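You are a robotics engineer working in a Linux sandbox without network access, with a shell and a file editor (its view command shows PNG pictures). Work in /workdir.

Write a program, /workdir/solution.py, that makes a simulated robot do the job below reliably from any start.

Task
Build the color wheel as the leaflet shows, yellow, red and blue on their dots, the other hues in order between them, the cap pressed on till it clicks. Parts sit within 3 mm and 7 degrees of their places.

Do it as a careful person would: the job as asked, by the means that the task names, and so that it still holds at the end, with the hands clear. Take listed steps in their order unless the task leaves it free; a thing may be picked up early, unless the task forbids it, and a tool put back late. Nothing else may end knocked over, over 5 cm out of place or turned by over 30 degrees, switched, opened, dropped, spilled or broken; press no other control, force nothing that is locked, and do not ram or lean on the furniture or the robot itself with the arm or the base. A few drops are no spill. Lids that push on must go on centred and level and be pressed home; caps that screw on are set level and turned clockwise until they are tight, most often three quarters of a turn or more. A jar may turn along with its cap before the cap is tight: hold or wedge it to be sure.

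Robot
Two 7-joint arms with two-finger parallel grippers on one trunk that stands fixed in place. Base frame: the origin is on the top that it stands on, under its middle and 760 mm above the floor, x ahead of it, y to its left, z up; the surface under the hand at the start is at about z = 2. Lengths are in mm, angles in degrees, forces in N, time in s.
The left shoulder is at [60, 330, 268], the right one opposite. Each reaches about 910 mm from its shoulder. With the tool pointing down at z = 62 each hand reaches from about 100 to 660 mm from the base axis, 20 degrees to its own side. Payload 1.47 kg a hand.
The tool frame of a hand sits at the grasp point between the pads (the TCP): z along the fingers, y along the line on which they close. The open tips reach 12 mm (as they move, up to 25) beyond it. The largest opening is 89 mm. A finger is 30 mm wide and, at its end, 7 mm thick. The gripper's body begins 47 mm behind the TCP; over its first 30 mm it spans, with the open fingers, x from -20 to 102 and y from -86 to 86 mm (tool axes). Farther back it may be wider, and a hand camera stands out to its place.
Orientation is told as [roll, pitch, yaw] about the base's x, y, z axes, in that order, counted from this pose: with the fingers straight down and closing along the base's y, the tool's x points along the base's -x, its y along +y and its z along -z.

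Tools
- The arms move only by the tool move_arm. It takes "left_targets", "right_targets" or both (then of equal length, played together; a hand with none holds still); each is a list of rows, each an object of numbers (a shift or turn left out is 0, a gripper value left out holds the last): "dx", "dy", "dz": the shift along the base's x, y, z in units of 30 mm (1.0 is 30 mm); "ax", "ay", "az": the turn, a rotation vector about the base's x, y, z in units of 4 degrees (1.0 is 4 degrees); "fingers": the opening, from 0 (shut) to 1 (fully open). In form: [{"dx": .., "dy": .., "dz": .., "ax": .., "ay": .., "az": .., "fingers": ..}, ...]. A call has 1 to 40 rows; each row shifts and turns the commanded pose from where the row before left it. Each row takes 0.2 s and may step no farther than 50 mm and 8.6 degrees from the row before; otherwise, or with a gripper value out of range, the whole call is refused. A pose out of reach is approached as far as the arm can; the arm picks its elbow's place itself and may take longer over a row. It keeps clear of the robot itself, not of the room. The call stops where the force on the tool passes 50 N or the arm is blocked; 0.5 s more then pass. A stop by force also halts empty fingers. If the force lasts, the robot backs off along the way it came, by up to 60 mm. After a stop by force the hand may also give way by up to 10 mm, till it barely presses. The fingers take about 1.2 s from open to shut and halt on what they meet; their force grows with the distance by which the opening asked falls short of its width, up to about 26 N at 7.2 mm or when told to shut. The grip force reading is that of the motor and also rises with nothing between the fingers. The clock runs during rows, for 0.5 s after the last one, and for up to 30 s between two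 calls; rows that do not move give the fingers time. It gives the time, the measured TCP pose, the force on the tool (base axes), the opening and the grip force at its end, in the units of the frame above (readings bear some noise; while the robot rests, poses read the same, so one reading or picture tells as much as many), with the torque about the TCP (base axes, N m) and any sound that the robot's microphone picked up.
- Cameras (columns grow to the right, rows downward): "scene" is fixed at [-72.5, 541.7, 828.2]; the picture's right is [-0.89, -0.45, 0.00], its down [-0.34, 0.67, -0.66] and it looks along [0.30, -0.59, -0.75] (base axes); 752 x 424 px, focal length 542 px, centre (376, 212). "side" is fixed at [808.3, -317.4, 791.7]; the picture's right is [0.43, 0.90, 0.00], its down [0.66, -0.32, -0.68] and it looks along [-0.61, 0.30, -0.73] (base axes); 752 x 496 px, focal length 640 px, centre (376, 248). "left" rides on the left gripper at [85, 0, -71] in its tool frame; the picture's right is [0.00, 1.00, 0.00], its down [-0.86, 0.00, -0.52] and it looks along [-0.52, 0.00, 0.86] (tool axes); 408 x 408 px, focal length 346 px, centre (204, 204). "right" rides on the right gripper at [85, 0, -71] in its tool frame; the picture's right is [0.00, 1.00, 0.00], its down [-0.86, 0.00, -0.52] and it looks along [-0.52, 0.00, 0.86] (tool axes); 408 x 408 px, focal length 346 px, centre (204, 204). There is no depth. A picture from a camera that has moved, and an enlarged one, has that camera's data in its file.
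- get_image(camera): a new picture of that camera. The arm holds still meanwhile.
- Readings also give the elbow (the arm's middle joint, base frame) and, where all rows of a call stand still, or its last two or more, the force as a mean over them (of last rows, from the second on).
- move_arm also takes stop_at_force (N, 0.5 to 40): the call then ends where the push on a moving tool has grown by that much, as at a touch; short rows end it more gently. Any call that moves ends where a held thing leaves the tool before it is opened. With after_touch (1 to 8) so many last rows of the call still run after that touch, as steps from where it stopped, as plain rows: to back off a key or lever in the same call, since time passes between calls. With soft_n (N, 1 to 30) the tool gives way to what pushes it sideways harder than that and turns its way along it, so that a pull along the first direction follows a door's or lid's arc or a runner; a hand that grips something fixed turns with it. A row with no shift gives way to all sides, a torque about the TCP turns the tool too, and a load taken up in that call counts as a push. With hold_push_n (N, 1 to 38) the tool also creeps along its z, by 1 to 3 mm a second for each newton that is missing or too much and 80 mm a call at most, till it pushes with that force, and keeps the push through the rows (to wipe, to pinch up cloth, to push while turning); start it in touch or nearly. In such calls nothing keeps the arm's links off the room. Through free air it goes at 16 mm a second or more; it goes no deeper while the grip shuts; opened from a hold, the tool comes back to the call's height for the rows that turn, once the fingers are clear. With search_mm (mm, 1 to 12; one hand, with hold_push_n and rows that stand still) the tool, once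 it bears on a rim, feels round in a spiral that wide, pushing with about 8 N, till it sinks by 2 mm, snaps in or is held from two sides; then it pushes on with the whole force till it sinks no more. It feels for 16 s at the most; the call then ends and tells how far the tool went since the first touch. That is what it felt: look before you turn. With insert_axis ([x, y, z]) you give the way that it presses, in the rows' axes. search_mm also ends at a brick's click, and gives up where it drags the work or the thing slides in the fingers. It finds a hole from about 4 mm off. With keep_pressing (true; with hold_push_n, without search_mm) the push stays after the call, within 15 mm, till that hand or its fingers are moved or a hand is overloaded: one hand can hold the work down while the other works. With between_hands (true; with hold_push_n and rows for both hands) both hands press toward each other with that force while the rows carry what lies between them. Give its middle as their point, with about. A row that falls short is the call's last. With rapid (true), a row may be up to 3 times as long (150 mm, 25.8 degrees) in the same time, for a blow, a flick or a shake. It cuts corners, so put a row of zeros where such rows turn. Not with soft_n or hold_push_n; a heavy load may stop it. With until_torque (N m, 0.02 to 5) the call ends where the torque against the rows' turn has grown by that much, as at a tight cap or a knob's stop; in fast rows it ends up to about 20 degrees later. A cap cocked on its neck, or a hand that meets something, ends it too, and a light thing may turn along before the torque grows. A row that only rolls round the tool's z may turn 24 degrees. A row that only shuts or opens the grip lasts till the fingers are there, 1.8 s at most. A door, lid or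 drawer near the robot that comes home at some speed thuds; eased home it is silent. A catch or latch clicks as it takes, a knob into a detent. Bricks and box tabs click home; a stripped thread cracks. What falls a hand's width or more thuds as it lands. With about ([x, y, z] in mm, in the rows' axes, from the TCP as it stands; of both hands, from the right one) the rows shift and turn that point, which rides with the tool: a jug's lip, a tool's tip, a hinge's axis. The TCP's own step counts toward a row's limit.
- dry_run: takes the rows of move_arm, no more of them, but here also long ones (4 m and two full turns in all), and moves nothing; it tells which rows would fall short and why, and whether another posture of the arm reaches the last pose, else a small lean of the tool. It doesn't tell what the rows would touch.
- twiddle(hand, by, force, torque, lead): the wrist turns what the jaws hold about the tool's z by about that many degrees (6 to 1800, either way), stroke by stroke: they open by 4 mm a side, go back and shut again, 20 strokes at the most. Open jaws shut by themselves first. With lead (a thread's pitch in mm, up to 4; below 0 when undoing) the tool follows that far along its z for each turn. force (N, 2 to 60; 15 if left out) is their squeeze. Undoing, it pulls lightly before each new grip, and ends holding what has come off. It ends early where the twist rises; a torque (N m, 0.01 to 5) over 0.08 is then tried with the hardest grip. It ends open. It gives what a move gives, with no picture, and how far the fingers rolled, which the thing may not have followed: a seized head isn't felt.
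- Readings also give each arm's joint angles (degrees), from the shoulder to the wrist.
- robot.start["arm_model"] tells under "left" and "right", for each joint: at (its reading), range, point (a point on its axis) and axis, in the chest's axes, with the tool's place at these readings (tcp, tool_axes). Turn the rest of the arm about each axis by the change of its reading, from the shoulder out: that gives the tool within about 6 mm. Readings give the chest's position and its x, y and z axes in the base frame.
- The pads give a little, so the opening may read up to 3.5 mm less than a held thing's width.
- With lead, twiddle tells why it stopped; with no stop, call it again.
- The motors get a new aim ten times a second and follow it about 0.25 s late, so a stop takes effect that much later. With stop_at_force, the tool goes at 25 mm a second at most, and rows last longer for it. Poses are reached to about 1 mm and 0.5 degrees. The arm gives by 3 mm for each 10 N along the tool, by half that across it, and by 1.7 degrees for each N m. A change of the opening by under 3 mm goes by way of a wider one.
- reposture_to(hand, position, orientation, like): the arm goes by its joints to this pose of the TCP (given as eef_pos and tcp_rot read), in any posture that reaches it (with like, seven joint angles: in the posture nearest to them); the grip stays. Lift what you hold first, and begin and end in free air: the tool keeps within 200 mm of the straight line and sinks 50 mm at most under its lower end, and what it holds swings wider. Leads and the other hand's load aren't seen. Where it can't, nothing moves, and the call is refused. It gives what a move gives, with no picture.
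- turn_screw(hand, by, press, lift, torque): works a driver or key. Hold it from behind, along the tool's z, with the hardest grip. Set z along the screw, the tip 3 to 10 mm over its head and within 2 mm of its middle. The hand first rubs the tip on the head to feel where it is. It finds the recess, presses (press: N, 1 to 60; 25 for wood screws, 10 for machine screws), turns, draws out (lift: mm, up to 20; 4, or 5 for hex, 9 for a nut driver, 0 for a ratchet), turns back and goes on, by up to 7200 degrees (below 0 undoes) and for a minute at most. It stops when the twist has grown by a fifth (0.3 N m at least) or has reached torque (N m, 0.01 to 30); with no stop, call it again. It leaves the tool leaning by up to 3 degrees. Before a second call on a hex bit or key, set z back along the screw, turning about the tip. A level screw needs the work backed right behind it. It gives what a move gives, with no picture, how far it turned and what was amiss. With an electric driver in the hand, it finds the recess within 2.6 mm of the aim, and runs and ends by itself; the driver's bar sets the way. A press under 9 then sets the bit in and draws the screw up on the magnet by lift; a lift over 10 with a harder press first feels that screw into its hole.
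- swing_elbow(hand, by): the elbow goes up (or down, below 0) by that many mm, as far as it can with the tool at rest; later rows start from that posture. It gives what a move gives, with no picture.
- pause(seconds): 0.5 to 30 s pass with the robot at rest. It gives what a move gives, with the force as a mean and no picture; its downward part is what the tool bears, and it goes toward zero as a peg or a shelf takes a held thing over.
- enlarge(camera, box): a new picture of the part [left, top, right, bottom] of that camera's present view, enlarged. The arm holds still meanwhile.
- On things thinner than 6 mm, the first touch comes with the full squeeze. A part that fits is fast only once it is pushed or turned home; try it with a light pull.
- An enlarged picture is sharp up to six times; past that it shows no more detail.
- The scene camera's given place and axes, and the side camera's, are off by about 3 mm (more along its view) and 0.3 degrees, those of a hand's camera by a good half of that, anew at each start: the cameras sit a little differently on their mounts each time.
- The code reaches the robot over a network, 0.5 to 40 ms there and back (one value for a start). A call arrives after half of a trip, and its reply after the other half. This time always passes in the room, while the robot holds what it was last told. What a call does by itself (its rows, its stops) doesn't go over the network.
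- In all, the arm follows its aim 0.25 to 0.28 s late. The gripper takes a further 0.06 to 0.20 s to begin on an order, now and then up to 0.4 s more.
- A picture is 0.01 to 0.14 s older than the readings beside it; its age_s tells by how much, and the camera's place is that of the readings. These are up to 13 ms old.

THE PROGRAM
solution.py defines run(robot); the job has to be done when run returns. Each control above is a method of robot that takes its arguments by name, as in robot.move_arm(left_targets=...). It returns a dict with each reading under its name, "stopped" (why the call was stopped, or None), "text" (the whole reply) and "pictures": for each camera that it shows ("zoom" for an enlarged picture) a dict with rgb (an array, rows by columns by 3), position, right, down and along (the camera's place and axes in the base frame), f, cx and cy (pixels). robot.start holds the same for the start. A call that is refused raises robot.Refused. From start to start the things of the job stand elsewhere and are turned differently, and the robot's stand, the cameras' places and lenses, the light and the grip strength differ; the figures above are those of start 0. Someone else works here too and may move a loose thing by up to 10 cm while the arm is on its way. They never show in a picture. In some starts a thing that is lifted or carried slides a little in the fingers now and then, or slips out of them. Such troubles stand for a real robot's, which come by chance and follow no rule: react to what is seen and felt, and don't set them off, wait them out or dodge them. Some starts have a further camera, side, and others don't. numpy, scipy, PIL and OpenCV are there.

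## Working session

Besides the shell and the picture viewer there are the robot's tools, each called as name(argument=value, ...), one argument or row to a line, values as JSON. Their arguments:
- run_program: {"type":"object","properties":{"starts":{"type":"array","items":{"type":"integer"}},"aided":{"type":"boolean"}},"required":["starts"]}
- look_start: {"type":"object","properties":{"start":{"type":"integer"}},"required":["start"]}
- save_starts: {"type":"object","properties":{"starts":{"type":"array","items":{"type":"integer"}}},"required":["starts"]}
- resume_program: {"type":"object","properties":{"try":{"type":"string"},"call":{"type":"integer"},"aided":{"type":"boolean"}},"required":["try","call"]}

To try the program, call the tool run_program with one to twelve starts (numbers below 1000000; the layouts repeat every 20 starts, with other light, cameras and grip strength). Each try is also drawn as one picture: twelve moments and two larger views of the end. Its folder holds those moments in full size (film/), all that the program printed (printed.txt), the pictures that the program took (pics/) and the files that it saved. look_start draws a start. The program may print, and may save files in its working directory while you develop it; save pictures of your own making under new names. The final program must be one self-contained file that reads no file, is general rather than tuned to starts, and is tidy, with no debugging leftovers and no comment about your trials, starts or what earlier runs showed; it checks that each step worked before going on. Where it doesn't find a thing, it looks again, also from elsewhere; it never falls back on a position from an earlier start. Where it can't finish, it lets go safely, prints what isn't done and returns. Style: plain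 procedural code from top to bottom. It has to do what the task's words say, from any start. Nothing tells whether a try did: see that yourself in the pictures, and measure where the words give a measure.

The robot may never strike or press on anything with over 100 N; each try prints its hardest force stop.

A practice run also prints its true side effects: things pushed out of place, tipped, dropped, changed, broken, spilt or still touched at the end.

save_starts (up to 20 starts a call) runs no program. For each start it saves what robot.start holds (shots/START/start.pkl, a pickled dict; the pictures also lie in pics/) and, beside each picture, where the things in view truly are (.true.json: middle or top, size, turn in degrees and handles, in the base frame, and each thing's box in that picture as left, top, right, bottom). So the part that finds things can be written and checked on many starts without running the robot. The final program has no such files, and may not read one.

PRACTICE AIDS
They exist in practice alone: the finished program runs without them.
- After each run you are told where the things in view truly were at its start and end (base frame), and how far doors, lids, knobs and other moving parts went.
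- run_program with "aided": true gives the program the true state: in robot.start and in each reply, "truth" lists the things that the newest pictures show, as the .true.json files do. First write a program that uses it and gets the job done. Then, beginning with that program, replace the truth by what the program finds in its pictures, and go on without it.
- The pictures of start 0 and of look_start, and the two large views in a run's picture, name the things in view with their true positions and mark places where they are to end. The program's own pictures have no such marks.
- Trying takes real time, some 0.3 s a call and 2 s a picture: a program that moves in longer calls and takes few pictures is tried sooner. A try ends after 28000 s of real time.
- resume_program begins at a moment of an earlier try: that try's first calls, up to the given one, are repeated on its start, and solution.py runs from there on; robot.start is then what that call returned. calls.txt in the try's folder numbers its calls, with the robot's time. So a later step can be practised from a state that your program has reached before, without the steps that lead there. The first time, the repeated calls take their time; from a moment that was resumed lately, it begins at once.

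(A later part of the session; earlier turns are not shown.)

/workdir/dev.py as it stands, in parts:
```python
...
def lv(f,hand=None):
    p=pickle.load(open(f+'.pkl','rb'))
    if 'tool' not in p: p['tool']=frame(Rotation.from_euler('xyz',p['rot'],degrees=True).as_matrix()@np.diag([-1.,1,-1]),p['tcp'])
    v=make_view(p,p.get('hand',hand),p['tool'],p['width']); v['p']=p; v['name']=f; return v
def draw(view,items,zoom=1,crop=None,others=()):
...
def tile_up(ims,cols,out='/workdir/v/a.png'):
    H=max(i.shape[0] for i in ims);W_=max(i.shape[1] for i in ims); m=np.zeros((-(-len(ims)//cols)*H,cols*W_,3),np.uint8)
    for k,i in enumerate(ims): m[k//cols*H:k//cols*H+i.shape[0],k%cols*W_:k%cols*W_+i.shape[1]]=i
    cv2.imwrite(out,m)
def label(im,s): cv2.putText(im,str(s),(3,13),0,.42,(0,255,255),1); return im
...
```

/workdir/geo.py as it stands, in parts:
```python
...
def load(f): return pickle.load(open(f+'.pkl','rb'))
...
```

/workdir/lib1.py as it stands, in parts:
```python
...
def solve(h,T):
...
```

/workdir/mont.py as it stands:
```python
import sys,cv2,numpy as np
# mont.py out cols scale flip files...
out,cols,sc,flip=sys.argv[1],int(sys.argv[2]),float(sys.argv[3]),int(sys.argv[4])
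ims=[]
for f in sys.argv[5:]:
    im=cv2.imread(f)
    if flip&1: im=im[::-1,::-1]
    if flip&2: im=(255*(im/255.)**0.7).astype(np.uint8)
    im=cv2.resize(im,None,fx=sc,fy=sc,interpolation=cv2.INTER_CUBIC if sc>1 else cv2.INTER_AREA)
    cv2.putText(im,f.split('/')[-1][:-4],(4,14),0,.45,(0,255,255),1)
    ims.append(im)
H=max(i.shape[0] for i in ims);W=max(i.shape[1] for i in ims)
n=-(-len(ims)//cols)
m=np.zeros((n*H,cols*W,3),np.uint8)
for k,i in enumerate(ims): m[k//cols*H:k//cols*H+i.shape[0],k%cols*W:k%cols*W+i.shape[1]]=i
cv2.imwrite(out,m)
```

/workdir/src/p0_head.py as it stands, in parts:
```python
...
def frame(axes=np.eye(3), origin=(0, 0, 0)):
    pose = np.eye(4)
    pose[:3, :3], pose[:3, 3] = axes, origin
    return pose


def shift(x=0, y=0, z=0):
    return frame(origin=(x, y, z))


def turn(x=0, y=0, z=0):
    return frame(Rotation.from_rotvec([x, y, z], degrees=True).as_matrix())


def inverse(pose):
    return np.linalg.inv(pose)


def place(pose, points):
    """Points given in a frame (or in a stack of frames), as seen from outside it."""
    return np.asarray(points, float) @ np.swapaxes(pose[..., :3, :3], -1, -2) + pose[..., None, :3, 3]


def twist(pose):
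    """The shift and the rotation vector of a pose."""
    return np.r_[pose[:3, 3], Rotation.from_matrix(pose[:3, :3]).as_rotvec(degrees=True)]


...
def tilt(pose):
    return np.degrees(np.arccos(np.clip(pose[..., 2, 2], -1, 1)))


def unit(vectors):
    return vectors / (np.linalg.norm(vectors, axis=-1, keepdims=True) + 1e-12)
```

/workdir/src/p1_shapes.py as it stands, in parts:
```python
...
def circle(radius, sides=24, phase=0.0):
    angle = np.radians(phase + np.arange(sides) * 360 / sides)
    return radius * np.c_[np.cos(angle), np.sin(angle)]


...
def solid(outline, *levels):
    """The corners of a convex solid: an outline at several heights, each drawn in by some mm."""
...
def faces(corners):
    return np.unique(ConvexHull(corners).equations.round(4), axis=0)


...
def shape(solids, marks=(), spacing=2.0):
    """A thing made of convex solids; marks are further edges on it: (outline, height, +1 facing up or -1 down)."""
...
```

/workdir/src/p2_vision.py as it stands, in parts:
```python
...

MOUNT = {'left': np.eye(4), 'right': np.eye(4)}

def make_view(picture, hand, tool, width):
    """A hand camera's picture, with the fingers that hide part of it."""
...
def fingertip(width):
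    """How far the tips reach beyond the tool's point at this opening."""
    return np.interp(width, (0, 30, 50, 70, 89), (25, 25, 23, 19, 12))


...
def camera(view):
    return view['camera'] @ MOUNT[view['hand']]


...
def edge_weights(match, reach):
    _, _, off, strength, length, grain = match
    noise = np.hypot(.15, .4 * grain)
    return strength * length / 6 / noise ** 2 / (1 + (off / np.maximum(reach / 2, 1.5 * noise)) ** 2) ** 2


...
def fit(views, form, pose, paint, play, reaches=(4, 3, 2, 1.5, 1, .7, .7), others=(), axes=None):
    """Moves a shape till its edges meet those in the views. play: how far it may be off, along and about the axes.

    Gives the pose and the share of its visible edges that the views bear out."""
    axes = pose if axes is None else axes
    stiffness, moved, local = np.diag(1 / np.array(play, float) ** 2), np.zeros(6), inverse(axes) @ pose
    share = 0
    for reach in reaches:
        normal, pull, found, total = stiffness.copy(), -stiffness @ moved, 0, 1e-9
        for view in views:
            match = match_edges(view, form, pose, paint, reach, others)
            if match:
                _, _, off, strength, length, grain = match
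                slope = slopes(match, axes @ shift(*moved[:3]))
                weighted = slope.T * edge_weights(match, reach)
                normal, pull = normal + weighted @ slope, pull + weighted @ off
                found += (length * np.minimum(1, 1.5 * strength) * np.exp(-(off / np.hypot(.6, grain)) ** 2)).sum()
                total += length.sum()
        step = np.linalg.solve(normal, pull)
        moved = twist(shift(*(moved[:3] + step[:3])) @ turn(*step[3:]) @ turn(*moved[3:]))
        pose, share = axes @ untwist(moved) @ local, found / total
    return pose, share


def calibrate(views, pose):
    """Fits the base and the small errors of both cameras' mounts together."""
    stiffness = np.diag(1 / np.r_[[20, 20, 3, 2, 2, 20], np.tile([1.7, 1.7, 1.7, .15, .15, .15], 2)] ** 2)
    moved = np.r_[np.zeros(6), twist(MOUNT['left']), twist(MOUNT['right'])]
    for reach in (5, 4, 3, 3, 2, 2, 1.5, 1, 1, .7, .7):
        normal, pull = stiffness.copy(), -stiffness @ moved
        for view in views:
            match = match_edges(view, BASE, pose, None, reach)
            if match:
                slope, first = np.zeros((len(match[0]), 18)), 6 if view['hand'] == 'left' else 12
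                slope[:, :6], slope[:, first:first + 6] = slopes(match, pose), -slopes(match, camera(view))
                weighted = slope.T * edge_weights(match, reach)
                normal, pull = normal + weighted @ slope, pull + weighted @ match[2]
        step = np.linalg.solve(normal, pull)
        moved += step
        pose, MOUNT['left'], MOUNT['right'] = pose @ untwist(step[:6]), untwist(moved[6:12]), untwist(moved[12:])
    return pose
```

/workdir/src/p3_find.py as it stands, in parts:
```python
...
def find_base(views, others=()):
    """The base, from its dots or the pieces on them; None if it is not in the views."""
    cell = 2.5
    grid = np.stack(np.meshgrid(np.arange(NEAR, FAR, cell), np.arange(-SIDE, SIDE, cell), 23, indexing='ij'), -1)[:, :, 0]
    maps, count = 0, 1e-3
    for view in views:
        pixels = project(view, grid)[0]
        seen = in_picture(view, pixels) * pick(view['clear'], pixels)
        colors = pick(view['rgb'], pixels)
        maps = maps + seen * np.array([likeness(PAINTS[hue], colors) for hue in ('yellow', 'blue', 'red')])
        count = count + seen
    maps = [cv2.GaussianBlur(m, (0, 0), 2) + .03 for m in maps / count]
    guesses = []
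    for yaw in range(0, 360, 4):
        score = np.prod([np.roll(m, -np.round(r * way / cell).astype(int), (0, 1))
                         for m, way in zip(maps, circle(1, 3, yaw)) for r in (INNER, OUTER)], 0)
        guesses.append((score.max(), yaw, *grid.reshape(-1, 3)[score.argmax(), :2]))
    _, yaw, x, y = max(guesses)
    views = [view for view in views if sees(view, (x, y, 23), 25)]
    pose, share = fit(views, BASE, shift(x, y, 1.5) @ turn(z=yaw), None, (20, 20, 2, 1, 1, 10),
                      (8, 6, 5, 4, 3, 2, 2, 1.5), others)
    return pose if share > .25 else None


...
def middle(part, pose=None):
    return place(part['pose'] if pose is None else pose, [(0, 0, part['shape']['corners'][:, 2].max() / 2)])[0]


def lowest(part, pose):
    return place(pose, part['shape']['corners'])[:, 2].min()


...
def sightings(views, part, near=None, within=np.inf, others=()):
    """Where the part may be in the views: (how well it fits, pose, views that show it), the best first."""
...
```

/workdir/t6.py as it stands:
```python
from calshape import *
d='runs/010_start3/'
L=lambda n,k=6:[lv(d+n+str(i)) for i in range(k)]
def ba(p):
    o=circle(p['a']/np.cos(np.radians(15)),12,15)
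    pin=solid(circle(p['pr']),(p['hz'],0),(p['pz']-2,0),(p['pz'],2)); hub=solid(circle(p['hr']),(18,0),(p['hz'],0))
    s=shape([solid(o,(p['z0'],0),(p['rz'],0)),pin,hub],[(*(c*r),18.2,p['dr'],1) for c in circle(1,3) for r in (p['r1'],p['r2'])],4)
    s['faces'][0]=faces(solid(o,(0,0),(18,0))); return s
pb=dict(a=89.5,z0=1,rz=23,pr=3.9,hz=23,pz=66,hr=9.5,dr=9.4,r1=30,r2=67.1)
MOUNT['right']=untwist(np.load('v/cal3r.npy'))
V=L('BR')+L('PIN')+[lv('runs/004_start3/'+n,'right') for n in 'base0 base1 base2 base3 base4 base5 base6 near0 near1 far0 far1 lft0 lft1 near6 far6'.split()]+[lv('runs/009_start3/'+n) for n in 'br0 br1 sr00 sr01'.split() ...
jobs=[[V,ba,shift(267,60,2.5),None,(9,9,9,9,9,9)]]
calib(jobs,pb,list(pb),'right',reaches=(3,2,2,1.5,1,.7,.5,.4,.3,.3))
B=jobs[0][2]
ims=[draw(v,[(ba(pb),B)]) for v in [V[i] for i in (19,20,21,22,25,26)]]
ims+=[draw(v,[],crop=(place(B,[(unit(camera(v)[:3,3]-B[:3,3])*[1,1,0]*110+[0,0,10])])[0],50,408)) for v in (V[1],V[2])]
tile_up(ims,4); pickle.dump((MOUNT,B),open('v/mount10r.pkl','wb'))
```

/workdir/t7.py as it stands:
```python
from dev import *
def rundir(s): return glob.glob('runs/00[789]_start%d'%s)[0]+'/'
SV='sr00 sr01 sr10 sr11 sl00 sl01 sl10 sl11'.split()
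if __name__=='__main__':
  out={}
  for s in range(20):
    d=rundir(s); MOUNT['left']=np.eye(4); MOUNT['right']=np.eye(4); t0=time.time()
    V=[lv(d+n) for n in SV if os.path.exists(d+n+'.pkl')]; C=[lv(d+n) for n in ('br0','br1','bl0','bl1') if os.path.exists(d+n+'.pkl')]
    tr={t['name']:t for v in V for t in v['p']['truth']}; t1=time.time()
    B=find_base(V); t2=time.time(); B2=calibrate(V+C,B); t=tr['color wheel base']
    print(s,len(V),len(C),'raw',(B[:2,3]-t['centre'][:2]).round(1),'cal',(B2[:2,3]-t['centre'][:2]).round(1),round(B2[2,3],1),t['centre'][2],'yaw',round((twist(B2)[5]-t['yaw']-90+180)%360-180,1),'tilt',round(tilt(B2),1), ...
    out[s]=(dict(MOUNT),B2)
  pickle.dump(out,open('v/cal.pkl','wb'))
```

```bash
cd /workdir; python - <<'E'
s=open('src/p2_vision.py').read()
s=s.replace("[20, 20, 3, 2, 2, 20], np.tile","[20, 20, 1, 2, 2, 20], np.tile").replace("moved = np.r_[np.zeros(6), twist(MOUNT['left'])","moved = np.r_[0, 0, pose[2, 3] - TABLE, 0, 0, 0, twist(MOUNT['left'])")
s=s.replace("""                weighted = slope.T * edge_weights(match, reach)
                normal, pull = normal + weighted @ slope, pull + weighted @ match[2]""","""                weighted = .15 * slope.T * edge_weights(match, reach)
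                normal, pull = normal + weighted @ slope, pull + weighted @ match[2]""")
s=s.replace("MOUNT = {","TABLE = 1.8\nMOUNT = {")
open('src/p2_vision.py','w').write(s)
s=open('src/p3_find.py').read().replace("shift(x, y, 1.5)","shift(x, y, TABLE)"); open('src/p3_find.py','w').write(s)
E
python t7.py | cut -c1-80 | awk '{printf "%s | ", $0; if (NR%2==0) print ""}'
cat > t9.py <<'E'
from t7 import *
cal=pickle.load(open('v/cal.pkl','rb')); ims=[]
for s in map(int,sys.argv[1:]):
    d=rundir(s); MOUNT.update(cal[s][0]); t0=time.time()
    V=[lv(d+n) for n in SV]; tr={t['name']:t for v in V for t in v['p']['truth']}; line=[]; sh=[]; sec=[]
    for part in kit():
        f=sightings(V,part)
        if not f: line.append(part['name']+' NONE'); continue
        sc,pose,vs=f[0]; sh.append(sc); sec.append(f[1][0] if len(f)>1 else 0)
        if part['name'] in tr:
            t=tr[part['name']]; e=middle(part,pose)-t['centre']; dy=(np.degrees(np.arctan2(pose[1,0],pose[0,0]))-t['yaw']-90+180)%360-180
            if np.abs(e).max()>2.5 or abs(dy)>(4 if t['tilt']<5 else 12) or abs(tilt(pose)-t['tilt'])>6 or sc<.45: line.append(f"{part['name']} {sc:.2f} e{e.round(1)} yaw{dy:.0f} tilt {tilt(pose):.0f}/{t['tilt']} n{len(vs)}")
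        else:
            ims.append(label(draw(vs[0],[(part['shape'],pose)],crop=(middle(part,pose),65 if part['kind']=='pointer' else 25,130)),f'{s} {sc:.2f} {sec[-1]:.2f} t{tilt(pose):.0f}'))
    print(s,f'{time.time()-t0:.0f}s min {min(sh):.2f} 2nd {max(sec):.2f}',line,flush=True)
tile_up(ims,12,'v/a%s.png'%sys.argv[1])
E
export OMP_NUM_THREADS=1 OPENBLAS_NUM_THREADS=1; python t9.py 0 1 2 3 4 5 6 7 8 9 > v/o1.txt & python t9.py 10 11 12 13 14 15 16 17 18 19 > v/o2.txt; wait; cat v/o1.txt v/o2.txt; python mont.py v/a.png 1 1 0 v/a0.png v/a10.png
```

```text
0 8 4 raw [ 2.  -1.1] cal [0.5 0.2] 0.8 34.0 yaw 0.5 tilt 1.1 sh 0.83 [-0.6 -0.6 | 1 8 4 raw [0.5 0.1] cal [ 0.4 -0.1] 1.7 34.0 yaw -0.3 tilt 1.0 sh 0.83 [ 2.6 -1. | 
2 8 4 raw [0.  0.6] cal [ 1.2 -0. ] 1.0 34.0 yaw -0.1 tilt 1.3 sh 0.87 [ 1.3 -0. | 3 8 4 raw [-0.2 -0.4] cal [-0.5 -0.4] 4.6 35.0 yaw 0.0 tilt 0.2 sh 0.9 [ 0.7  1. | 
4 8 4 raw [0.4 2.6] cal [0.3 0.9] 0.5 35.0 yaw 0.5 tilt 0.0 sh 0.89 [-0.1 -1.1 - | 5 8 4 raw [-0.2  0.5] cal [0.4 0.5] 0.3 34.0 yaw 0.5 tilt 1.3 sh 0.93 [ 0.3  1.1 | 
6 8 4 raw [0.8 0.4] cal [0.5 0.3] -0.1 34.0 yaw 0.2 tilt 1.2 sh 0.89 [ 0.5 -0.5  | 7 8 4 raw [0.4 1.2] cal [-0.1 -0.3] 3.4 35.0 yaw 0.3 tilt 0.3 sh 0.86 [ 1.3  0.3 | 
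8 8 4 raw [0.4 0.7] cal [0.9 0.7] 1.5 35.0 yaw 0.1 tilt 0.2 sh 0.91 [ 0.8 -0.8   | 9 8 4 raw [ 0.1 -0.2] cal [ 0.8 -0.1] 3.3 34.0 yaw -0.1 tilt 1.1 sh 0.87 [ 2.9   | 
10 8 4 raw [-0.3  2.3] cal [-0.1  0.4] 3.6 35.0 yaw -0.1 tilt 0.2 sh 0.86 [-0.4  | 11 8 4 raw [-1.5  0.8] cal [0.6 0.7] 1.2 35.0 yaw 0.1 tilt 0.1 sh 0.88 [-2.3  0. | 
12 8 4 raw [-0.5  0.5] cal [-0.3  0. ] 2.9 35.0 yaw -0.2 tilt 0.2 sh 0.91 [ 0.3  | 13 8 4 raw [-0.6 -2. ] cal [ 0.3 -1.2] 0.5 34.0 yaw 0.1 tilt 2.8 sh 0.53 [ 0.2   | 
14 8 4 raw [-0.6  0.2] cal [-0.1 -0.4] 1.4 34.0 yaw -0.5 tilt 0.8 sh 0.79 [ 1.   | 15 8 4 raw [3.  0.9] cal [1.7 1.2] 1.6 35.0 yaw -0.1 tilt 0.2 sh 0.84 [ 0.4 -1.5 | 
16 8 4 raw [ 0.3 -0.9] cal [0.8 0.2] 0.6 35.0 yaw -0.6 tilt 0.1 sh 0.92 [-1.4 -1 | 17 8 4 raw [-0.7 -1.1] cal [0.4 0.5] 0.6 35.0 yaw -0.1 tilt 0.1 sh 0.89 [-0.9  0 | 
18 8 4 raw [1.6 1.1] cal [1.5 0. ] 0.4 34.0 yaw -0.1 tilt 1.2 sh 0.86 [-2.6 -0.4 | 19 8 4 raw [ 3. -0.] cal [ 1.5 -0.5] 0.7 34.0 yaw -0.1 tilt 1.0 sh 0.84 [ 0.   1 | 
0 43s min 0.49 2nd 0.54 ['blue tile 0.83 e[ 1.4  2.6 -3.4] yaw0 tilt 0/0 n2', 'yellow tile 0.61 e[ 0.3  2.4 -2.9] yaw-0 tilt 0/0 n3', 'orange tile 0.49 e[ 0.6  0.8 -3.2] yaw-3 tilt 0/0 n4', 'magenta tile 0.49 e[ 2.8  1.1 -1.1] yaw0 tilt 0/0 n4', 'vermilion tile 0.62 e[ 1.7  0.4 -2.9] yaw-3 tilt 25/24 n3']
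1 46s min 0.61 2nd 0.69 ['red tile 0.69 e[0.3 0.7 3.2] yaw-0 tilt 0/0 n4', 'orange tile 0.71 e[1.  0.5 3.6] yaw0 tilt 0/0 n3', 'teal tile 0.68 e[1.  0.9 3. ] yaw-1 tilt 0/0 n4', 'indigo tile 0.68 e[ 1.4 -0.2  2.6] yaw-0 tilt 0/0 n4', 'magenta tile 0.69 e[ 1.5 -1.2  2.9] yaw-1 tilt 0/0 n4', 'amber tile 0.61 e[ 0.9 -0.3  3. ] yaw-1 tilt 0/0 n4']
2 47s min 0.51 2nd 0.53 ['blue tile 0.53 e[ 2.4  1.1 -2.6] yaw-0 tilt 0/0 n4', 'green tile 0.60 e[ 1.8  1.3 -3.2] yaw-1 tilt 0/0 n4', 'violet tile 0.82 e[-0.5  1.3 -5.5] yaw0 tilt 0/0 n2', 'orange tile 0.71 e[ 0.9  0.4 -3.8] yaw0 tilt 0/0 n3', 'lime tile 0.68 e[ 1.3  1.4 -3.7] yaw-0 tilt 0/0 n3', 'magenta tile 0.59 e[  3.    2.  -13.6] yaw-0 tilt 170/0 n3']
3 41s min 0.66 2nd 0.62 ['blue center piece 0.75 e[-0.8 -0.8  3.5] yaw0 tilt 0/0 n4', 'blue tile 0.75 e[-1.1 -1.4  3.3] yaw0 tilt 0/0 n3', 'red tile 0.77 e[-0.4 -1.3  4.4] yaw-3 tilt 22/22 n3', 'yellow tile 0.67 e[-1.2 -1.   3.3] yaw0 tilt 0/0 n4', 'green tile 0.76 e[-0.9 -1.   3.6] yaw-0 tilt 0/0 n4', 'teal tile 0.72 e[-0.8 -1.6  4.3] yaw0 tilt 0/0 n4', 'indigo tile 0.80 e[-1.  -1.3  3. ] yaw-0 tilt 0/0 n3', 'magenta tile 0.74 e[-1.  -1.1  3.2] yaw0 tilt 0/0 n4', 'vermilion tile 0.72 e[ 0.3 -1.9 -9.1] yaw0 tilt 169/0 n2', 'amber tile 0.69 e[-1.2 -0.8  4.2] yaw-0 tilt 0/0 n4']
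4 36s min 0.51 2nd 0.70 ['blue tile 0.82 e[ 1.7  1.4 -2.7] yaw-0 tilt 0/0 n2', 'violet tile 0.78 e[ 0.7  1.1 -2.8] yaw-0 tilt 0/0 n4', 'lime tile 0.51 e[ 0.7  2.4 -3.3] yaw-6 tilt 31/27 n4']
5 35s min 0.61 2nd 0.72 ['red tile 0.61 e[-0.2  0.  -2.2] yaw-2 tilt 31/25 n4', 'magenta tile 0.69 e[-0.3  2.3  0.7] yaw-0 tilt 6/0 n3', 'vermilion tile 0.86 e[-1.3  1.3  2.9] yaw-0 tilt 7/0 n2']
6 45s min 0.58 2nd 0.68 ['violet tile 0.77 e[ 0.2  0.6 -3. ] yaw1 tilt 40/39 n2']
7 34s min 0.53 2nd 0.65 ['blue center piece 0.71 e[-0.8  0.2  3.6] yaw1 tilt 0/0 n3', 'blue tile 0.80 e[-1.1 -0.4  3.2] yaw0 tilt 0/0 n4', 'red tile 0.77 e[-0.3 -0.5  3.4] yaw4 tilt 28/28 n3', 'yellow tile 0.78 e[-0.7 -0.3  2.9] yaw-0 tilt 0/0 n4', 'green tile 0.80 e[-0.7 -0.2  3.2] yaw0 tilt 0/0 n4', 'lime tile 0.79 e[-0.9 -0.6  2.8] yaw0 tilt 0/0 n3', 'teal tile 0.81 e[-0.6 -0.2  3.4] yaw-0 tilt 0/0 n4', 'indigo tile 0.80 e[-0.8 -0.5  3.5] yaw-0 tilt 0/0 n4', 'magenta tile 0.77 e[-1.2 -0.5  3. ] yaw-0 tilt 0/0 n3', 'vermilion tile 0.80 e[-0.9 -0.7  2.9] yaw-0 tilt 0/0 n3', 'amber tile 0.70 e[-1.2 -0.1  3.9] yaw-0 tilt 0/0 n4']
8 32s min 0.62 2nd 0.58 []
9 36s min 0.67 2nd 0.60 ['blue center piece 0.73 e[-0.3  0.6  4.4] yaw0 tilt 0/0 n4', 'red center piece 0.77 e[0.8 1.  3.5] yaw0 tilt 0/0 n4', 'yellow center piece 0.69 e[-0.2  0.7  3.5] yaw1 tilt 0/0 n4', 'red tile 0.79 e[-1.   0.8  3.1] yaw0 tilt 0/0 n3', 'yellow tile 0.74 e[-1.1  1.4  2.8] yaw0 tilt 0/0 n3', 'green tile 0.81 e[-0.5  1.1  3. ] yaw1 tilt 0/0 n3', 'orange tile 0.69 e[-1.3  0.6  3.3] yaw0 tilt 0/0 n4', 'lime tile 0.75 e[-1.6  0.4  3.6] yaw1 tilt 0/0 n4', 'teal tile 0.77 e[-1.2  0.9  2.9] yaw0 tilt 0/0 n4', 'indigo tile 0.78 e[-1.4  1.   3.2] yaw0 tilt 0/0 n4', 'magenta tile 0.76 e[-1.4  1.1  3. ] yaw0 tilt 0/0 n4', 'vermilion tile 0.75 e[-1.6  1.1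  3.5] yaw1 tilt 0/0 n4', 'amber tile 0.67 e[-0.2  1.   2.6] yaw1 tilt 0/0 n3']
10 43s min 0.37 2nd 0.56 ['red center piece 0.37 e[0.1 1.2 1.4] yaw-0 tilt 0/0 n3', 'red tile 0.72 e[2.8 0.4 2.2] yaw-4 tilt 0/24 n2', 'violet tile 0.70 e[0.4 0.9 3. ] yaw-0 tilt 4/0 n4', 'orange tile 0.65 e[0.4 1.8 3.8] yaw1 tilt 7/0 n4', 'lime tile 0.64 e[-0.5  0.1  4.3] yaw-0 tilt 0/0 n4', 'teal tile 0.67 e[0.  0.9 2.5] yaw0 tilt 0/0 n4', 'indigo tile 0.68 e[-0.1  0.7  3.3] yaw0 tilt 0/0 n4', 'magenta tile 0.64 e[0.1 0.6 3.1] yaw-0 tilt 0/0 n4', 'vermilion tile 0.61 e[-0.7  0.6  4.3] yaw-0 tilt 0/0 n4']
11 47s min 0.70 2nd 0.59 []
12 49s min 0.55 2nd 0.56 ['red tile 0.72 e[-0.9 -0.1  2.9] yaw0 tilt 0/0 n4', 'yellow tile 0.64 e[-1.1 -0.6  2.9] yaw0 tilt 0/0 n4', 'green tile 0.74 e[-0.9 -0.4  3.1] yaw0 tilt 0/0 n4', 'orange tile 0.68 e[-0.6 -1.4  2.8] yaw0 tilt 0/0 n3', 'teal tile 0.71 e[-0.8 -0.6  3.4] yaw0 tilt 0/0 n4', 'indigo tile 0.70 e[-0.9 -0.6  3. ] yaw-0 tilt 0/0 n4', 'amber tile 0.64 e[-1.1 -0.1  2.8] yaw1 tilt 0/0 n4']
13 46s min 0.39 2nd 0.60 ['blue tile 0.39 e[-2.3  0.1 10.7] yaw0 tilt 0/0 n4', 'red tile 0.62 e[-2.2  1.9  8.2] yaw-0 tilt 0/0 n3', 'yellow tile 0.41 e[-2.4 -0.1 12.5] yaw0 tilt 0/0 n4', 'green tile 0.45 e[-2.3 -0.7 13.7] yaw-0 tilt 0/0 n4', 'violet tile 0.45 e[-4.4 -1.8 -1. ] yaw-9 tilt 37/29 n2', 'orange tile 0.43 e[-7.6 -3.9 -4.6] yaw0 tilt 0/0 n3', 'lime tile 0.48 e[-4.1 -4.4 -5. ] yaw-0 tilt 0/0 n3', 'teal tile 0.40 e[-2.8 -2.6  8.8] yaw-0 tilt 0/0 n4', 'indigo tile 0.44 e[-2.1  0.3 11.3] yaw-0 tilt 0/0 n4', 'magenta tile 0.48 e[-2.5 -3.1  3.8] yaw-0 tilt 0/0 n3', 'vermilion tile 0.60 e[-0.4 -4.7 -1.3] yaw0 tilt 0/0 n2', 'amber tile 0.80 e[-1.3  2.1  5.3] yaw0 tilt 0/0 n2']
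14 41s min 0.42 2nd 0.54 ['red tile 0.65 e[-0.4  2.7 -0.8] yaw1 tilt 0/0 n2', 'green tile 0.68 e[-0.7  2.7 -0.2] yaw-0 tilt 0/0 n2', 'lime tile 0.42 e[ 0.3  0.2 -2.1] yaw-5 tilt 36/27 n4']
15 29s min 0.43 2nd 0.51 ['yellow center piece 0.70 e[ 1.6  1.  -2.7] yaw-0 tilt 0/0 n2', 'lime tile 0.63 e[ 2.1  3.2 -0.1] yaw7 tilt 27/23 n2', 'vermilion tile 0.75 e[  2.9   1.3 -10.9] yaw0 tilt 169/0 n2']
16 40s min 0.63 2nd 0.70 ['yellow center piece 0.63 e[-0.  -0.3 -2.6] yaw-1 tilt 0/0 n4', 'vermilion tile 0.77 e[  1.4   1.5 -11.4] yaw-0 tilt 173/0 n2']
17 33s min 0.32 2nd 0.57 ['violet tile 0.75 e[ 0.2  0.2 -3.1] yaw-0 tilt 26/28 n3']
18 39s min 0.56 2nd 0.71 ['violet tile 0.75 e[-0.2  2.7  2. ] yaw1 tilt 40/39 n2', 'orange tile 0.65 e[-0.9  2.7 -0.1] yaw1 tilt 0/0 n3', 'lime tile 0.70 e[-0.4  3.3  2.7] yaw0 tilt 0/0 n3', 'vermilion tile 0.76 e[-1.   3.4  4.2] yaw0 tilt 0/0 n2']
19 25s min 0.23 2nd 0.59 []
```

View /workdir/v/a.png

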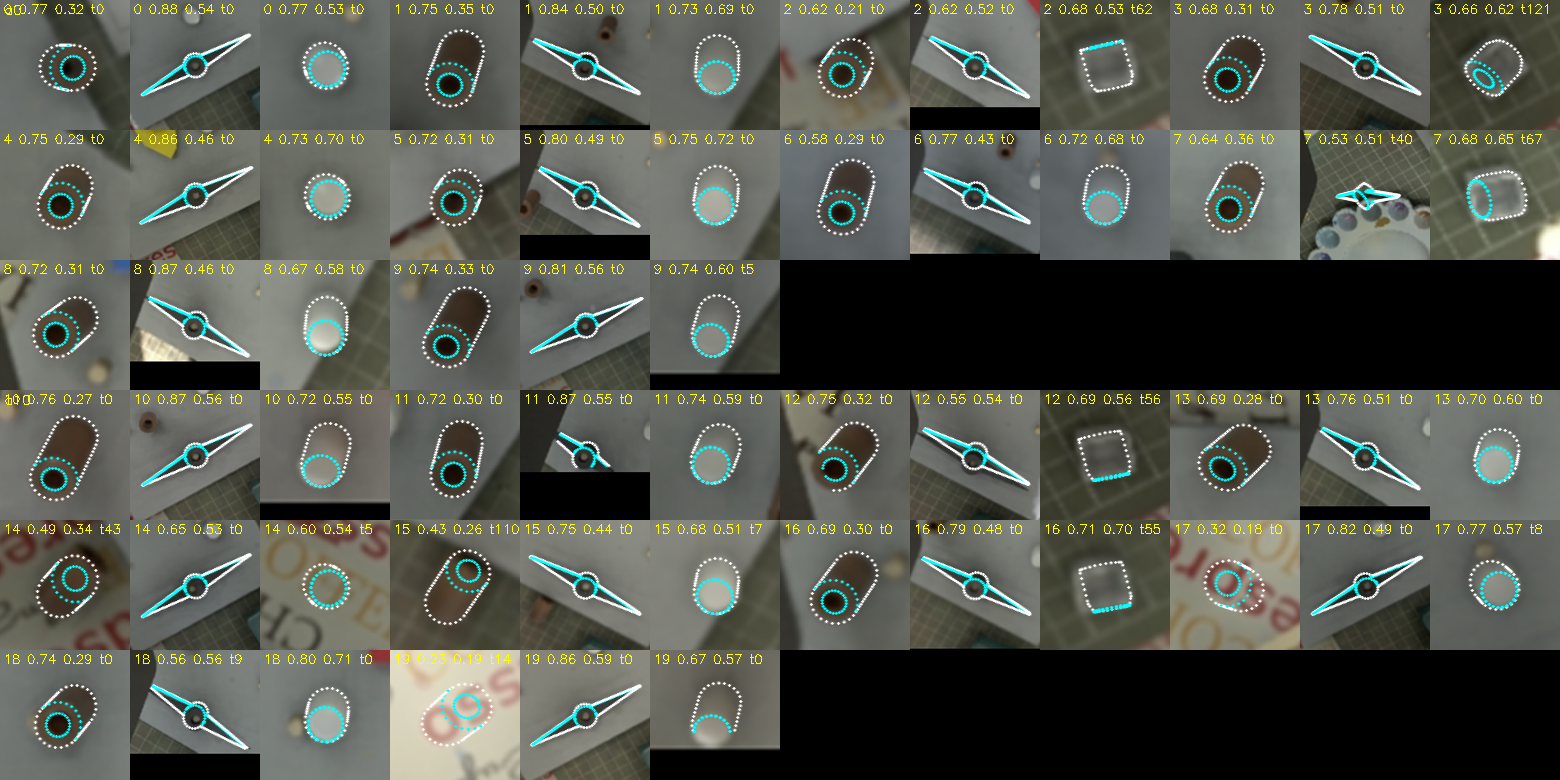

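```bash
cd /workdir
cat > src/p4_arm.py <<'E'
# ---------------------------------------------------------------- the arms

DOWN = frame(np.diag([-1., 1., -1.]))
LENS = frame(np.array([(0, 1, 0), (-.8554, 0, -.518), (-.518, 0, .8554)]).T, (85, 0, -71))
SIDES = {'left': 1, 'right': -1}
ROBOT = {}


def call(control, **arguments):
    """Uses one of the robot's controls and keeps its readings."""
    reply = getattr(ROBOT['link'], control)(**arguments)
    if 'left_eef_pos' in reply:
        ROBOT['now'] = reply
    return reply


def reading(hand, name):
    return np.array(ROBOT['now'][f'{hand}_{name}'], float)


def tool(hand):
    axes = Rotation.from_euler('xyz', reading(hand, 'tcp_rot'), degrees=True).as_matrix()
    return frame(axes, reading(hand, 'eef_pos')) @ DOWN


def shoulder(hand):
    return ROBOT['chest'] + ROBOT['arms'][hand]['point'][0]


def forward(hand, angles):
    """Tool poses, joint points and joint axes for rows of joint angles."""
    arm = ROBOT['arms'][hand]
    axes, origin = np.tile(np.eye(3), (len(angles), 1, 1)), np.tile(ROBOT['chest'], (len(angles), 1))
    points, pivots = [], []
    for point, axis, change in zip(np.array(arm['point']), unit(np.array(arm['axis'])), (angles - arm['at']).T):
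        points.append(axes @ point + origin)
        pivots.append(axes @ axis)
        axes = axes @ Rotation.from_rotvec(change[:, None] * axis, degrees=True).as_matrix()
        origin = points[-1] - axes @ point
    poses = np.tile(np.eye(4), (len(angles), 1, 1))
    poses[:, :3, :3], poses[:, :3, 3] = axes @ np.array(arm['tool_axes']).T, axes @ arm['tcp'] + origin
    return poses, np.stack(points, 1), np.stack(pivots, 1)


def postures(hand, poses):
    """Joint angles for tool poses, with the elbow up, and the degrees left before the arm is cramped."""
    wrist = poses[:, :3, 3] - 245 * poses[:, :3, 2] - shoulder(hand)
    angles = np.tile([0., -10, 0, 135, 0, 55, 0], (len(poses), 1))
    angles[:, 0] = np.degrees(np.arctan2(wrist[:, 1], wrist[:, 0])) * np.sign(ROBOT['arms'][hand]['axis'][0][2])
    reached, _, pivots = forward(hand, angles)
    have, want = reached[:, :3, 0], poses[:, :3, 0]
    angles[:, 6] = np.degrees(np.arctan2((np.cross(have, want) * pivots[:, 6]).sum(1), (have * want).sum(1)))
    free = [0, 1, 3, 4, 5, 6]
    for _ in range(12):
        reached, points, pivots = forward(hand, angles)
        swing = Rotation.from_matrix(poses[:, :3, :3] @ reached[:, :3, :3].transpose(0, 2, 1)).as_rotvec()
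        miss = np.c_[poses[:, :3, 3] - reached[:, :3, 3], 200 * swing]
        rates = np.concatenate([np.cross(pivots, reached[:, None, :3, 3] - points), 200 * pivots], 2)[:, free]
        step = np.degrees(np.linalg.solve(rates @ rates.transpose(0, 2, 1) + 30 * np.eye(6), rates @ miss[..., None]))[..., 0]
        angles[:, free] += step * np.minimum(1, 25 / (np.abs(step).max(1, keepdims=True) + 1e-9))
    angles[:, 6] = (angles[:, 6] + 180) % 360 - 180
    least, most = np.array([(-110, 110), (-80, 100), (-99, 99), (40, 176), (-100, 100), (15, 150), (-155, 155)]).T
    slack = np.minimum(angles - least, most - angles).min(1)
    return angles, np.where(np.linalg.norm(miss, axis=1) < 1, slack, -99)


def rows_along(start, poses, stride=45, swing=8.3, fingers=None):
    """The rows of move_arm that lead through the poses."""
    rows = []
    for pose in poses:
        move = pose[:3, 3] - start[:3, 3]
        spin = Rotation.from_matrix(pose[:3, :3] @ start[:3, :3].T).as_rotvec(degrees=True)
        count = int(max(np.linalg.norm(move) / stride, np.linalg.norm(spin) / swing)) + 1
        rows += [dict(zip(('dx', 'dy', 'dz', 'ax', 'ay', 'az'), map(float, np.r_[move / 30, spin / 4] / count)))] * count
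        start = pose
    return rows if fingers is None else [dict(row, fingers=fingers / 89) for row in rows]


def drive(hand, poses, stride=45, fingers=None, rest=2, **options):
    """Moves a hand through the poses and lets it come to rest. Gives why it was stopped, or None."""
    rows = rows_along(tool(hand), poses, stride, fingers=fingers) + [{'dx': 0.}] * rest
    for first in range(0, len(rows), 40):
        stopped = call('move_arm', **{hand + '_targets': rows[first:first + 40]}, **options)['stopped']
        if stopped:
            return stopped
    return None


def set_fingers(hand, width):
    call('move_arm', **{hand + '_targets': [{'fingers': width / 89}, {'dx': 0.}]})
    return float(reading(hand, 'width'))


def take_view(hand, target=None, radius=None):
    """A picture from a hand's camera, if asked enlarged round a point."""
    if target is None:
        picture = call('get_image', camera=hand)['pictures'][hand]
    else:
        whole = ROBOT['link'].start['pictures'][hand]
        x, y, depth = place(inverse(tool(hand) @ LENS @ MOUNT[hand]), [target])[0]
        size = whole['rgb'].shape[0]
        half = int(np.clip(radius * whole['f'] / depth, size / 10, size / 2))
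        u, v = np.clip(whole['f'] * np.array([x, y]) / depth + (whole['cx'], whole['cy']), half, size - half).astype(int).tolist()
        picture = call('enlarge', camera=hand, box=[u - half, v - half, u + half, v + half])['pictures']['zoom']
    return make_view(picture, hand, tool(hand), float(reading(hand, 'width')))


# ---------------------------------------------------------------- keeping clear of things

CELL, MAP_CORNER, MAP_SIZE = 1.5, np.array([-150., -900.]), (640, 1200)
TRAY = 10.5
WORLD = {}


def map_cells():
    return MAP_CORNER + CELL * np.stack(np.indices(MAP_SIZE), -1)


def cell_of(points):
    index = np.clip(np.round((points[..., :2] - MAP_CORNER) / CELL).astype(int), 0, np.array(MAP_SIZE) - 1)
    return index[..., 0], index[..., 1]


def stamp(heights, corners):
    """Raises a height map to the top of a convex solid."""
    planes = faces(corners)
    (i0, i1), (j0, j1) = cell_of(np.array([corners.min(0), corners.max(0)]))
    cells = MAP_CORNER + CELL * (np.stack(np.indices((i1 - i0 + 1, j1 - j0 + 1)), -1) + (i0, j0))
    z = -(cells @ planes[:, :2].T + planes[:, 3]) / np.where(planes[:, 2] == 0, 1e-6, planes[:, 2])
    top, bottom = z[..., planes[:, 2] >= 0].min(-1), z[..., planes[:, 2] < 0].max(-1)
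    patch = heights[i0:i1 + 1, j0:j1 + 1]
    patch[:] = np.maximum(patch, np.where(top >= bottom, top, 0))


def bare_room():
    """The height map before anything is seen: tray level, and the robot's own columns."""
    heights, cells = np.full(MAP_SIZE, TRAY, np.float32), map_cells()
    heights[np.linalg.norm(cells, axis=2) < 75] = 900
    for hand in SIDES:
        distance = np.linalg.norm(cells - shoulder(hand)[:2], axis=2)
        heights[distance < 80], heights[distance < 60] = 15, 380
    return heights


def obstacles(without=None):
    """Height maps of all that is known but one part: as it is for the fingers, widened for the rest of the hand."""
    heights = WORLD['room'].copy()
    if without is not None and without.get('floor') is not None:
        heights[without['floor']] = lowest(without, without['pose'])
    if WORLD['base'] is not None:
        for corners in [solid(RIM_OUTLINE, (0, 0), (RIM, 0))] + BASE['solids']:
            stamp(heights, place(WORLD['base'], corners))
    for part in WORLD['parts']:
        if part is not without and part['pose'] is not None:
            for corners in part['shape']['solids']:
                stamp(heights, place(part['pose'], corners))
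    return [cv2.dilate(heights, cv2.getStructuringElement(cv2.MORPH_ELLIPSE, (n, n))) for n in (3, 13)]


def shell(xs, ys, zs, spacing):
    """Points all over a box."""
    lines = [np.linspace(a, b, int(np.ceil(abs(b - a) / spacing)) + 1) for a, b in (xs, ys, zs)]
    points = np.array(list(itertools.product(*lines)))
    return points[((points == points.min(0)) | (points == points.max(0))).any(1)]


BULK = np.concatenate([shell((-37, 37), (-53, 53), (-160, -45), 16), shell((72, 111), (-15, 15), (-97, -64), 14),
                       shell((35, 80), (-15, 15), (-125, -90), 16), shell((-60, -33), (-22, 22), (-118, -80), 16),
                       solid(circle(46, 12), *[(z, 0) for z in range(-300, -160, 20)])])


def finger_points(width):
    tip, half = fingertip(width), width / 2
    one = np.concatenate([shell((-15.5, 15.5), (half, half + 7), (tip - 21, tip), 4),
                          shell((-10, 10), (half + 7, half + 13), (tip - 40, tip - 12), 6),
                          shell((-14, 14), (half, half + 50), (-55, tip - 40), 7)])
    return np.concatenate([one, one * (1, -1, 1)])


def clearance(maps, poses, width, load=None):
    """For each tool pose, the least height of the hand and its load above the maps."""
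    def above(heights, points):
        points = place(poses, points)
        return (points[..., 2] - heights[cell_of(points)]).min(1)

    gap = np.minimum(above(maps[0], finger_points(width)), above(maps[1], BULK) - 6)
    return gap if load is None else np.minimum(gap, above(maps[0], load))


def forearm_clearance(maps, hand, angles):
    points = forward(hand, angles)[1]
    line = points[:, 3:4] + np.linspace(0, 1, 8)[:, None] * (points[:, 5:6] - points[:, 3:4])
    line = line[:, :, None] + 60 * np.array([(0, 0, -1), (.7, 0, -.7), (1, 0, 0)])
    heights = maps[1][cell_of(line)]
    return (line[..., 2] - np.where(heights > 370, 0, heights)).min((1, 2))


def route(hand, start, goal, maps, width, load=None):
    """A free way between two tool poses, as low and as straight as may be; None if there is none."""
    first, last = postures(hand, np.array([start, goal]))[0]
    if np.allclose(start, tool(hand)):
        now = reading(hand, 'joint angles')
        first[6] += 360 * np.round((now[6] - first[6]) / 360)
    count = int(max(np.abs(last - first).max() / 7, np.linalg.norm(goal[:3, 3] - start[:3, 3]) / 30)) + 1
    part = np.linspace(0, 1, count + 1)[:, None]
    swung = forward(hand, first + part * (last - first))[0]
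    swung[0], swung[-1] = start, goal
    straight = start[:3, 3] + part * (goal[:3, 3] - start[:3, 3])
    at_ends = min(8, clearance(maps, np.array([start, goal]), width, load).min() - .5)
    for lift, bend in itertools.product((0, 25, 60, 120, 200, 280), (.5, 0, 1)):
        poses = swung.copy()
        poses[:, :3, 3] = straight + (bend, bend, 0) * (swung[:, :3, 3] - straight)
        if lift:
            poses[:, 2, 3] = np.maximum(poses[:, 2, 3], min(start[2, 3], goal[2, 3]) + lift)
            poses = np.concatenate([[start], poses, [goal]])
        fine = np.concatenate([poses[:-1] * (1 - t) + poses[1:] * t for t in (.2, .4, .6, .8, 1)])
        if clearance(maps, fine, width, load).min() >= at_ends:
            angles, slack = postures(hand, poses)
            if slack[1:].min() > min(-3, slack[0]) - 2 and forearm_clearance(maps, hand, angles).min() > 0:
                return poses[1:]
    return None


def arrived(hand, goal):
    off = twist(inverse(goal) @ tool(hand))
    return np.linalg.norm(off[:3]) < 6 and np.linalg.norm(off[3:]) < 3


def travel(hand, goal, maps, fingers=None, load=None):
    """Takes a hand to a pose by a free way. Gives whether it got there."""
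    width = fingers or float(reading(hand, 'width'))
    for _ in range(3):
        poses = route(hand, tool(hand), goal, maps, width, load)
        if poses is None or drive(hand, poses, 45, fingers):
            return False
        if arrived(hand, goal):
            return True
        call('swing_elbow', hand=hand, by=300)
    return False


def park(hand):
    """Lifts a hand and takes it out to its own side, clear of the work and of the other arm."""
    goal = shift(*(shoulder(hand) * (1, 1, 0) + (190, 230 * SIDES[hand], 300))) @ turn(z=50 * SIDES[hand]) @ DOWN
    return arrived(hand, goal) or travel(hand, goal, obstacles())


def look(hand, point, distance, unlike=(), radius=None, slants=(0, 15, 31, 45)):
    """A view of a point, from a side that differs from the views given; None if there is no such place."""
    poses = np.array([turn(z=yaw) @ turn(y=31.2 - slant) @ DOWN for yaw in range(0, 360, 15) for slant in slants])
    sight = (poses @ LENS)[:, :3, 2]
    poses[:, :3, 3] = point - distance * sight - (poses @ LENS)[:, :3, 3]
    maps = obstacles()
    angles, slack = postures(hand, poses)
    cost = np.abs(angles - reading(hand, 'joint angles')) @ (1, 1, 0, 1, 1, 1, .4) + 4 * np.maximum(25 - slack, 0)
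    for view in unlike:
        apart = np.degrees(np.arccos(np.clip(sight @ unit(point - camera(view)[:3, 3]), -1, 1)))
        cost += 12 * np.maximum(35 - apart, 0)
    usable = np.nonzero((slack > 5) & (clearance(maps, poses, 89) > 25))[0]
    for index in usable[cost[usable].argsort()][:5]:
        if travel(hand, poses[index], maps, 89):
            return take_view(hand, point if radius else None, radius)
    return None


E
python - <<'E'
from dev import *
st=pickle.load(open('shots/0/start.pkl','rb')); print(st['arm_model']['left']['point'], st['pictures']['left']['f'])
for s in range(20):
    st=pickle.load(open('shots/%d/start.pkl'%s,'rb')); print(s,np.round(st['left_eef_pos']),np.round(st['right_eef_pos']),st['left_joint angles'][6],st['right_joint angles'][6],int(st['pictures']['left']['f']),st['pictures']['left']['rgb'].shape[0],end=' | ' if s%2==0 else '\n')
E
```

```text
[[60.0, 330.0, 0.0], [60.0, 330.0, 0.0], [-10.7, 517.1, 214.1], [31.8, 502.2, 241.2], [322.6, 309.9, 283.6], [322.6, 309.9, 283.6], [381.5, 261.9, 186.6]] 345.5
0 [382. 262. 305.] [379. -98. 311.] -140.8 -140.9 345 408 | 1 [395. 427. 340.] [388.  53. 292.] 147.9 -130.2 345 408
2 [413. 415. 345.] [524.  -7. 311.] 150.1 -140.6 345 408 | 3 [377. 512. 320.] [388.  54. 314.] 142.3 -130.3 345 408
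4 [362. 289. 353.] [390. -42. 333.] -133.5 -139.3 345 408 | 5 [426. 479. 250.] [462.  22. 352.] 142.7 -137.4 345 408
6 [403. 467. 317.] [388.  51. 293.] 154.7 -130.4 345 408 | 7 [429. 482. 260.] [462.  32. 319.] 151.3 -137.0 345 408
8 [451. 430. 314.] [462.  28. 341.] 163.2 -137.2 345 408 | 9 [380. 263. 351.] [384. -75. 294.] -133.6 -141.0 345 408
10 [390. 249. 298.] [ 379. -100.  306.] -141.0 -141.1 345 408 | 11 [417. 372. 274.] [457. -73. 256.] 158.1 -147.1 345 408
12 [399. 501. 325.] [390.  32. 331.] 148.5 -132.2 345 408 | 13 [397. 503. 287.] [462.  17. 279.] 147.9 -137.7 345 408
14 [403. 228. 287.] [ 377. -107.  333.] -156.5 -141.5 345 408 | 15 [375. 547. 258.] [455.  85. 262.] 140.0 -132.5 345 408
16 [446. 457. 347.] [459.  56. 248.] 150.6 -135.0 345 408 | 17 [387.  58. 302.] [ 471. -343.  274.] -141.0 -158.6 345 408
18 [198. 706. 355.] [463.   0. 276.] 107.0 -139.5 345 408 | 19 [397. 238. 322.] [ 364. -143.  312.] -157.5 -137.7 345 408
```

```bash
cd /workdir; cat > src/p5_job.py <<'E'
# ---------------------------------------------------------------- getting to know the table

def slope_beyond(foot):
    """The heights to keep above for a leaflet that leans back from this x."""
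    return np.clip(1.9 * (map_cells()[..., 0] - foot), 0, 290).astype(np.float32)


def use(hand):
    """Makes room for a hand by parking the other."""
    return park('left' if hand == 'right' else 'right')


def sweep(hand, spots, distance, unlike=()):
    """Two views of each spot."""
    use(hand)
    views = []
    for spot in spots:
        pair = []
        for slants in ((0, 10), (20, 31)):
            view = look(hand, np.array(spot, float), distance, list(unlike) + pair, slants=slants)
            pair += [view] if view else []
        views += pair
    return views


def survey(distance=390):
    return [view for hand in ('right', 'left')
            for view in sweep(hand, [(255, y * SIDES[hand], 10) for y in (460, 265, 70)], distance)]


def study_base(far_views):
    """Looks closely at the base with both hands, which also sets their cameras right."""
    views = []
    for hand in ('left', 'right'):
        use(hand)
        own = []
        for slants in ((0, 10), (45, 55), (15, 31)):
            view = look(hand, place(WORLD['base'], [(0, 0, RIM)])[0], 215, own, slants=slants)
            own += [view] if view else []
        views += own
    WORLD['base'] = calibrate(views + far_views, WORLD['base'])


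def begin(robot):
    ROBOT.update(link=robot, now=robot.start, arms=robot.start['arm_model'],
                 chest=np.array(robot.start['chest position'], float))
    WORLD.update(base=None, parts=kit(), room=np.maximum(bare_room(), np.maximum(slope_beyond(350), 45)))
    for hand in SIDES:
        drive(hand, [shift(z=max(0, 350 - tool(hand)[2, 3])) @ tool(hand)], rest=0)
        park(hand)


E
cat > dbg.py <<'E'

# ======== development only
import pickle as _pk, time as _time, functools as _ft
np.set_printoptions(suppress=True,linewidth=250,precision=1)
_N={'v':0,'c':0}; _LOG=open('log.txt','w')
def _log(*a):
    print('[%d %.0f]'%(_N['c'],ROBOT['now']['t'] if 'now' in ROBOT else 0),*a,file=_LOG,flush=True)
_call=call
def call(control,**k):
    r=_call(control,**k)
    if control!='dry_run': _N['c']+=1
    if r.get('truth'): _N['truth']=r['truth']
    odd=[l[:150] for l in r['text'].split('\n') if any(w in l for w in ('reach','sound','heard','short','click','thud','search','sank','sunk'))]
    if r.get('stopped') or odd: _log('   !',control,r.get('stopped'),odd)
    return r
_mv=make_view
def make_view(picture,hand,tl,width):
    v=_mv(picture,hand,tl,width); _N['v']+=1; v['id']=_N['v']
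    p=dict(picture,hand=hand,tool=tl,width=width,truth=_N.get('truth'),mount=dict(MOUNT),call=_N['c'],base=WORLD.get('base'),poses={q['name']:q['pose'] for q in WORLD['parts']})
    _pk.dump(p,open('v%03d.pkl'%_N['v'],'wb')); return v
def _wrap(name,fmt):
    if name not in globals(): return
    f=globals()[name]
    @_ft.wraps(f)
    def g(*a,**k):
        t=_time.process_time(); r=f(*a,**k); s=fmt(r,*a,**k)
        if s is not None: _log(name,s,'(%.1fs)'%(_time.process_time()-t) if _time.process_time()-t>1 else '')
        return r
    globals()[name]=g
def _p(T): return None if T is None else '%s y%.1f t%.1f'%(T[:3,3].round(1),np.degrees(np.arctan2(T[1,0],T[0,0])),tilt(T))
_wrap('travel',lambda r,h,goal,*a,**k: None if r and abs(reading(h,'joint angles')[2])<50 else '%s %s to %s at %s q %s want %s'%(h,r,_p(goal),_p(tool(h)),reading(h,'joint angles').round(),postures(h,goal[None])[0][0].round()))
_wrap('look',lambda r,h,P,d,*a,**k: '%s %s %s -> %s'%(h,np.round(P),d,r and r['id']))
_wrap('calibrate',lambda r,v,p:'%s share %.2f L %s R %s'%(_p(r),fit(v,BASE,r,None,[.1]*6,(1,))[1],twist(MOUNT['left']).round(2),twist(MOUNT['right']).round(2)))
E
cat > build.py <<'E'
import glob,sys
s=''.join(open(f).read() for f in sorted(glob.glob('/workdir/src/p*.py'))).rstrip()+'\n'
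for f in sys.argv[1:]: s+=open(f).read()
open('/workdir/solution.py','w').write(s); compile(s,'s','exec'); print(len(s.split('\n')),'lines')
E
cat > x1.py <<'E'
def run(robot):
    begin(robot); V=survey(); WORLD['base']=find_base(V); _log(_p(WORLD['base'])); study_base(V)
    tr={t['name']:t for t in robot.start['truth']}
    ys=np.median([t['centre'][1] for n,t in tr.items() if 'tile' in n]) -590
    sweep('right',[(240,ys-20,15)],260)
E
python build.py dbg.py x1.py
```

```text
863 lines
```

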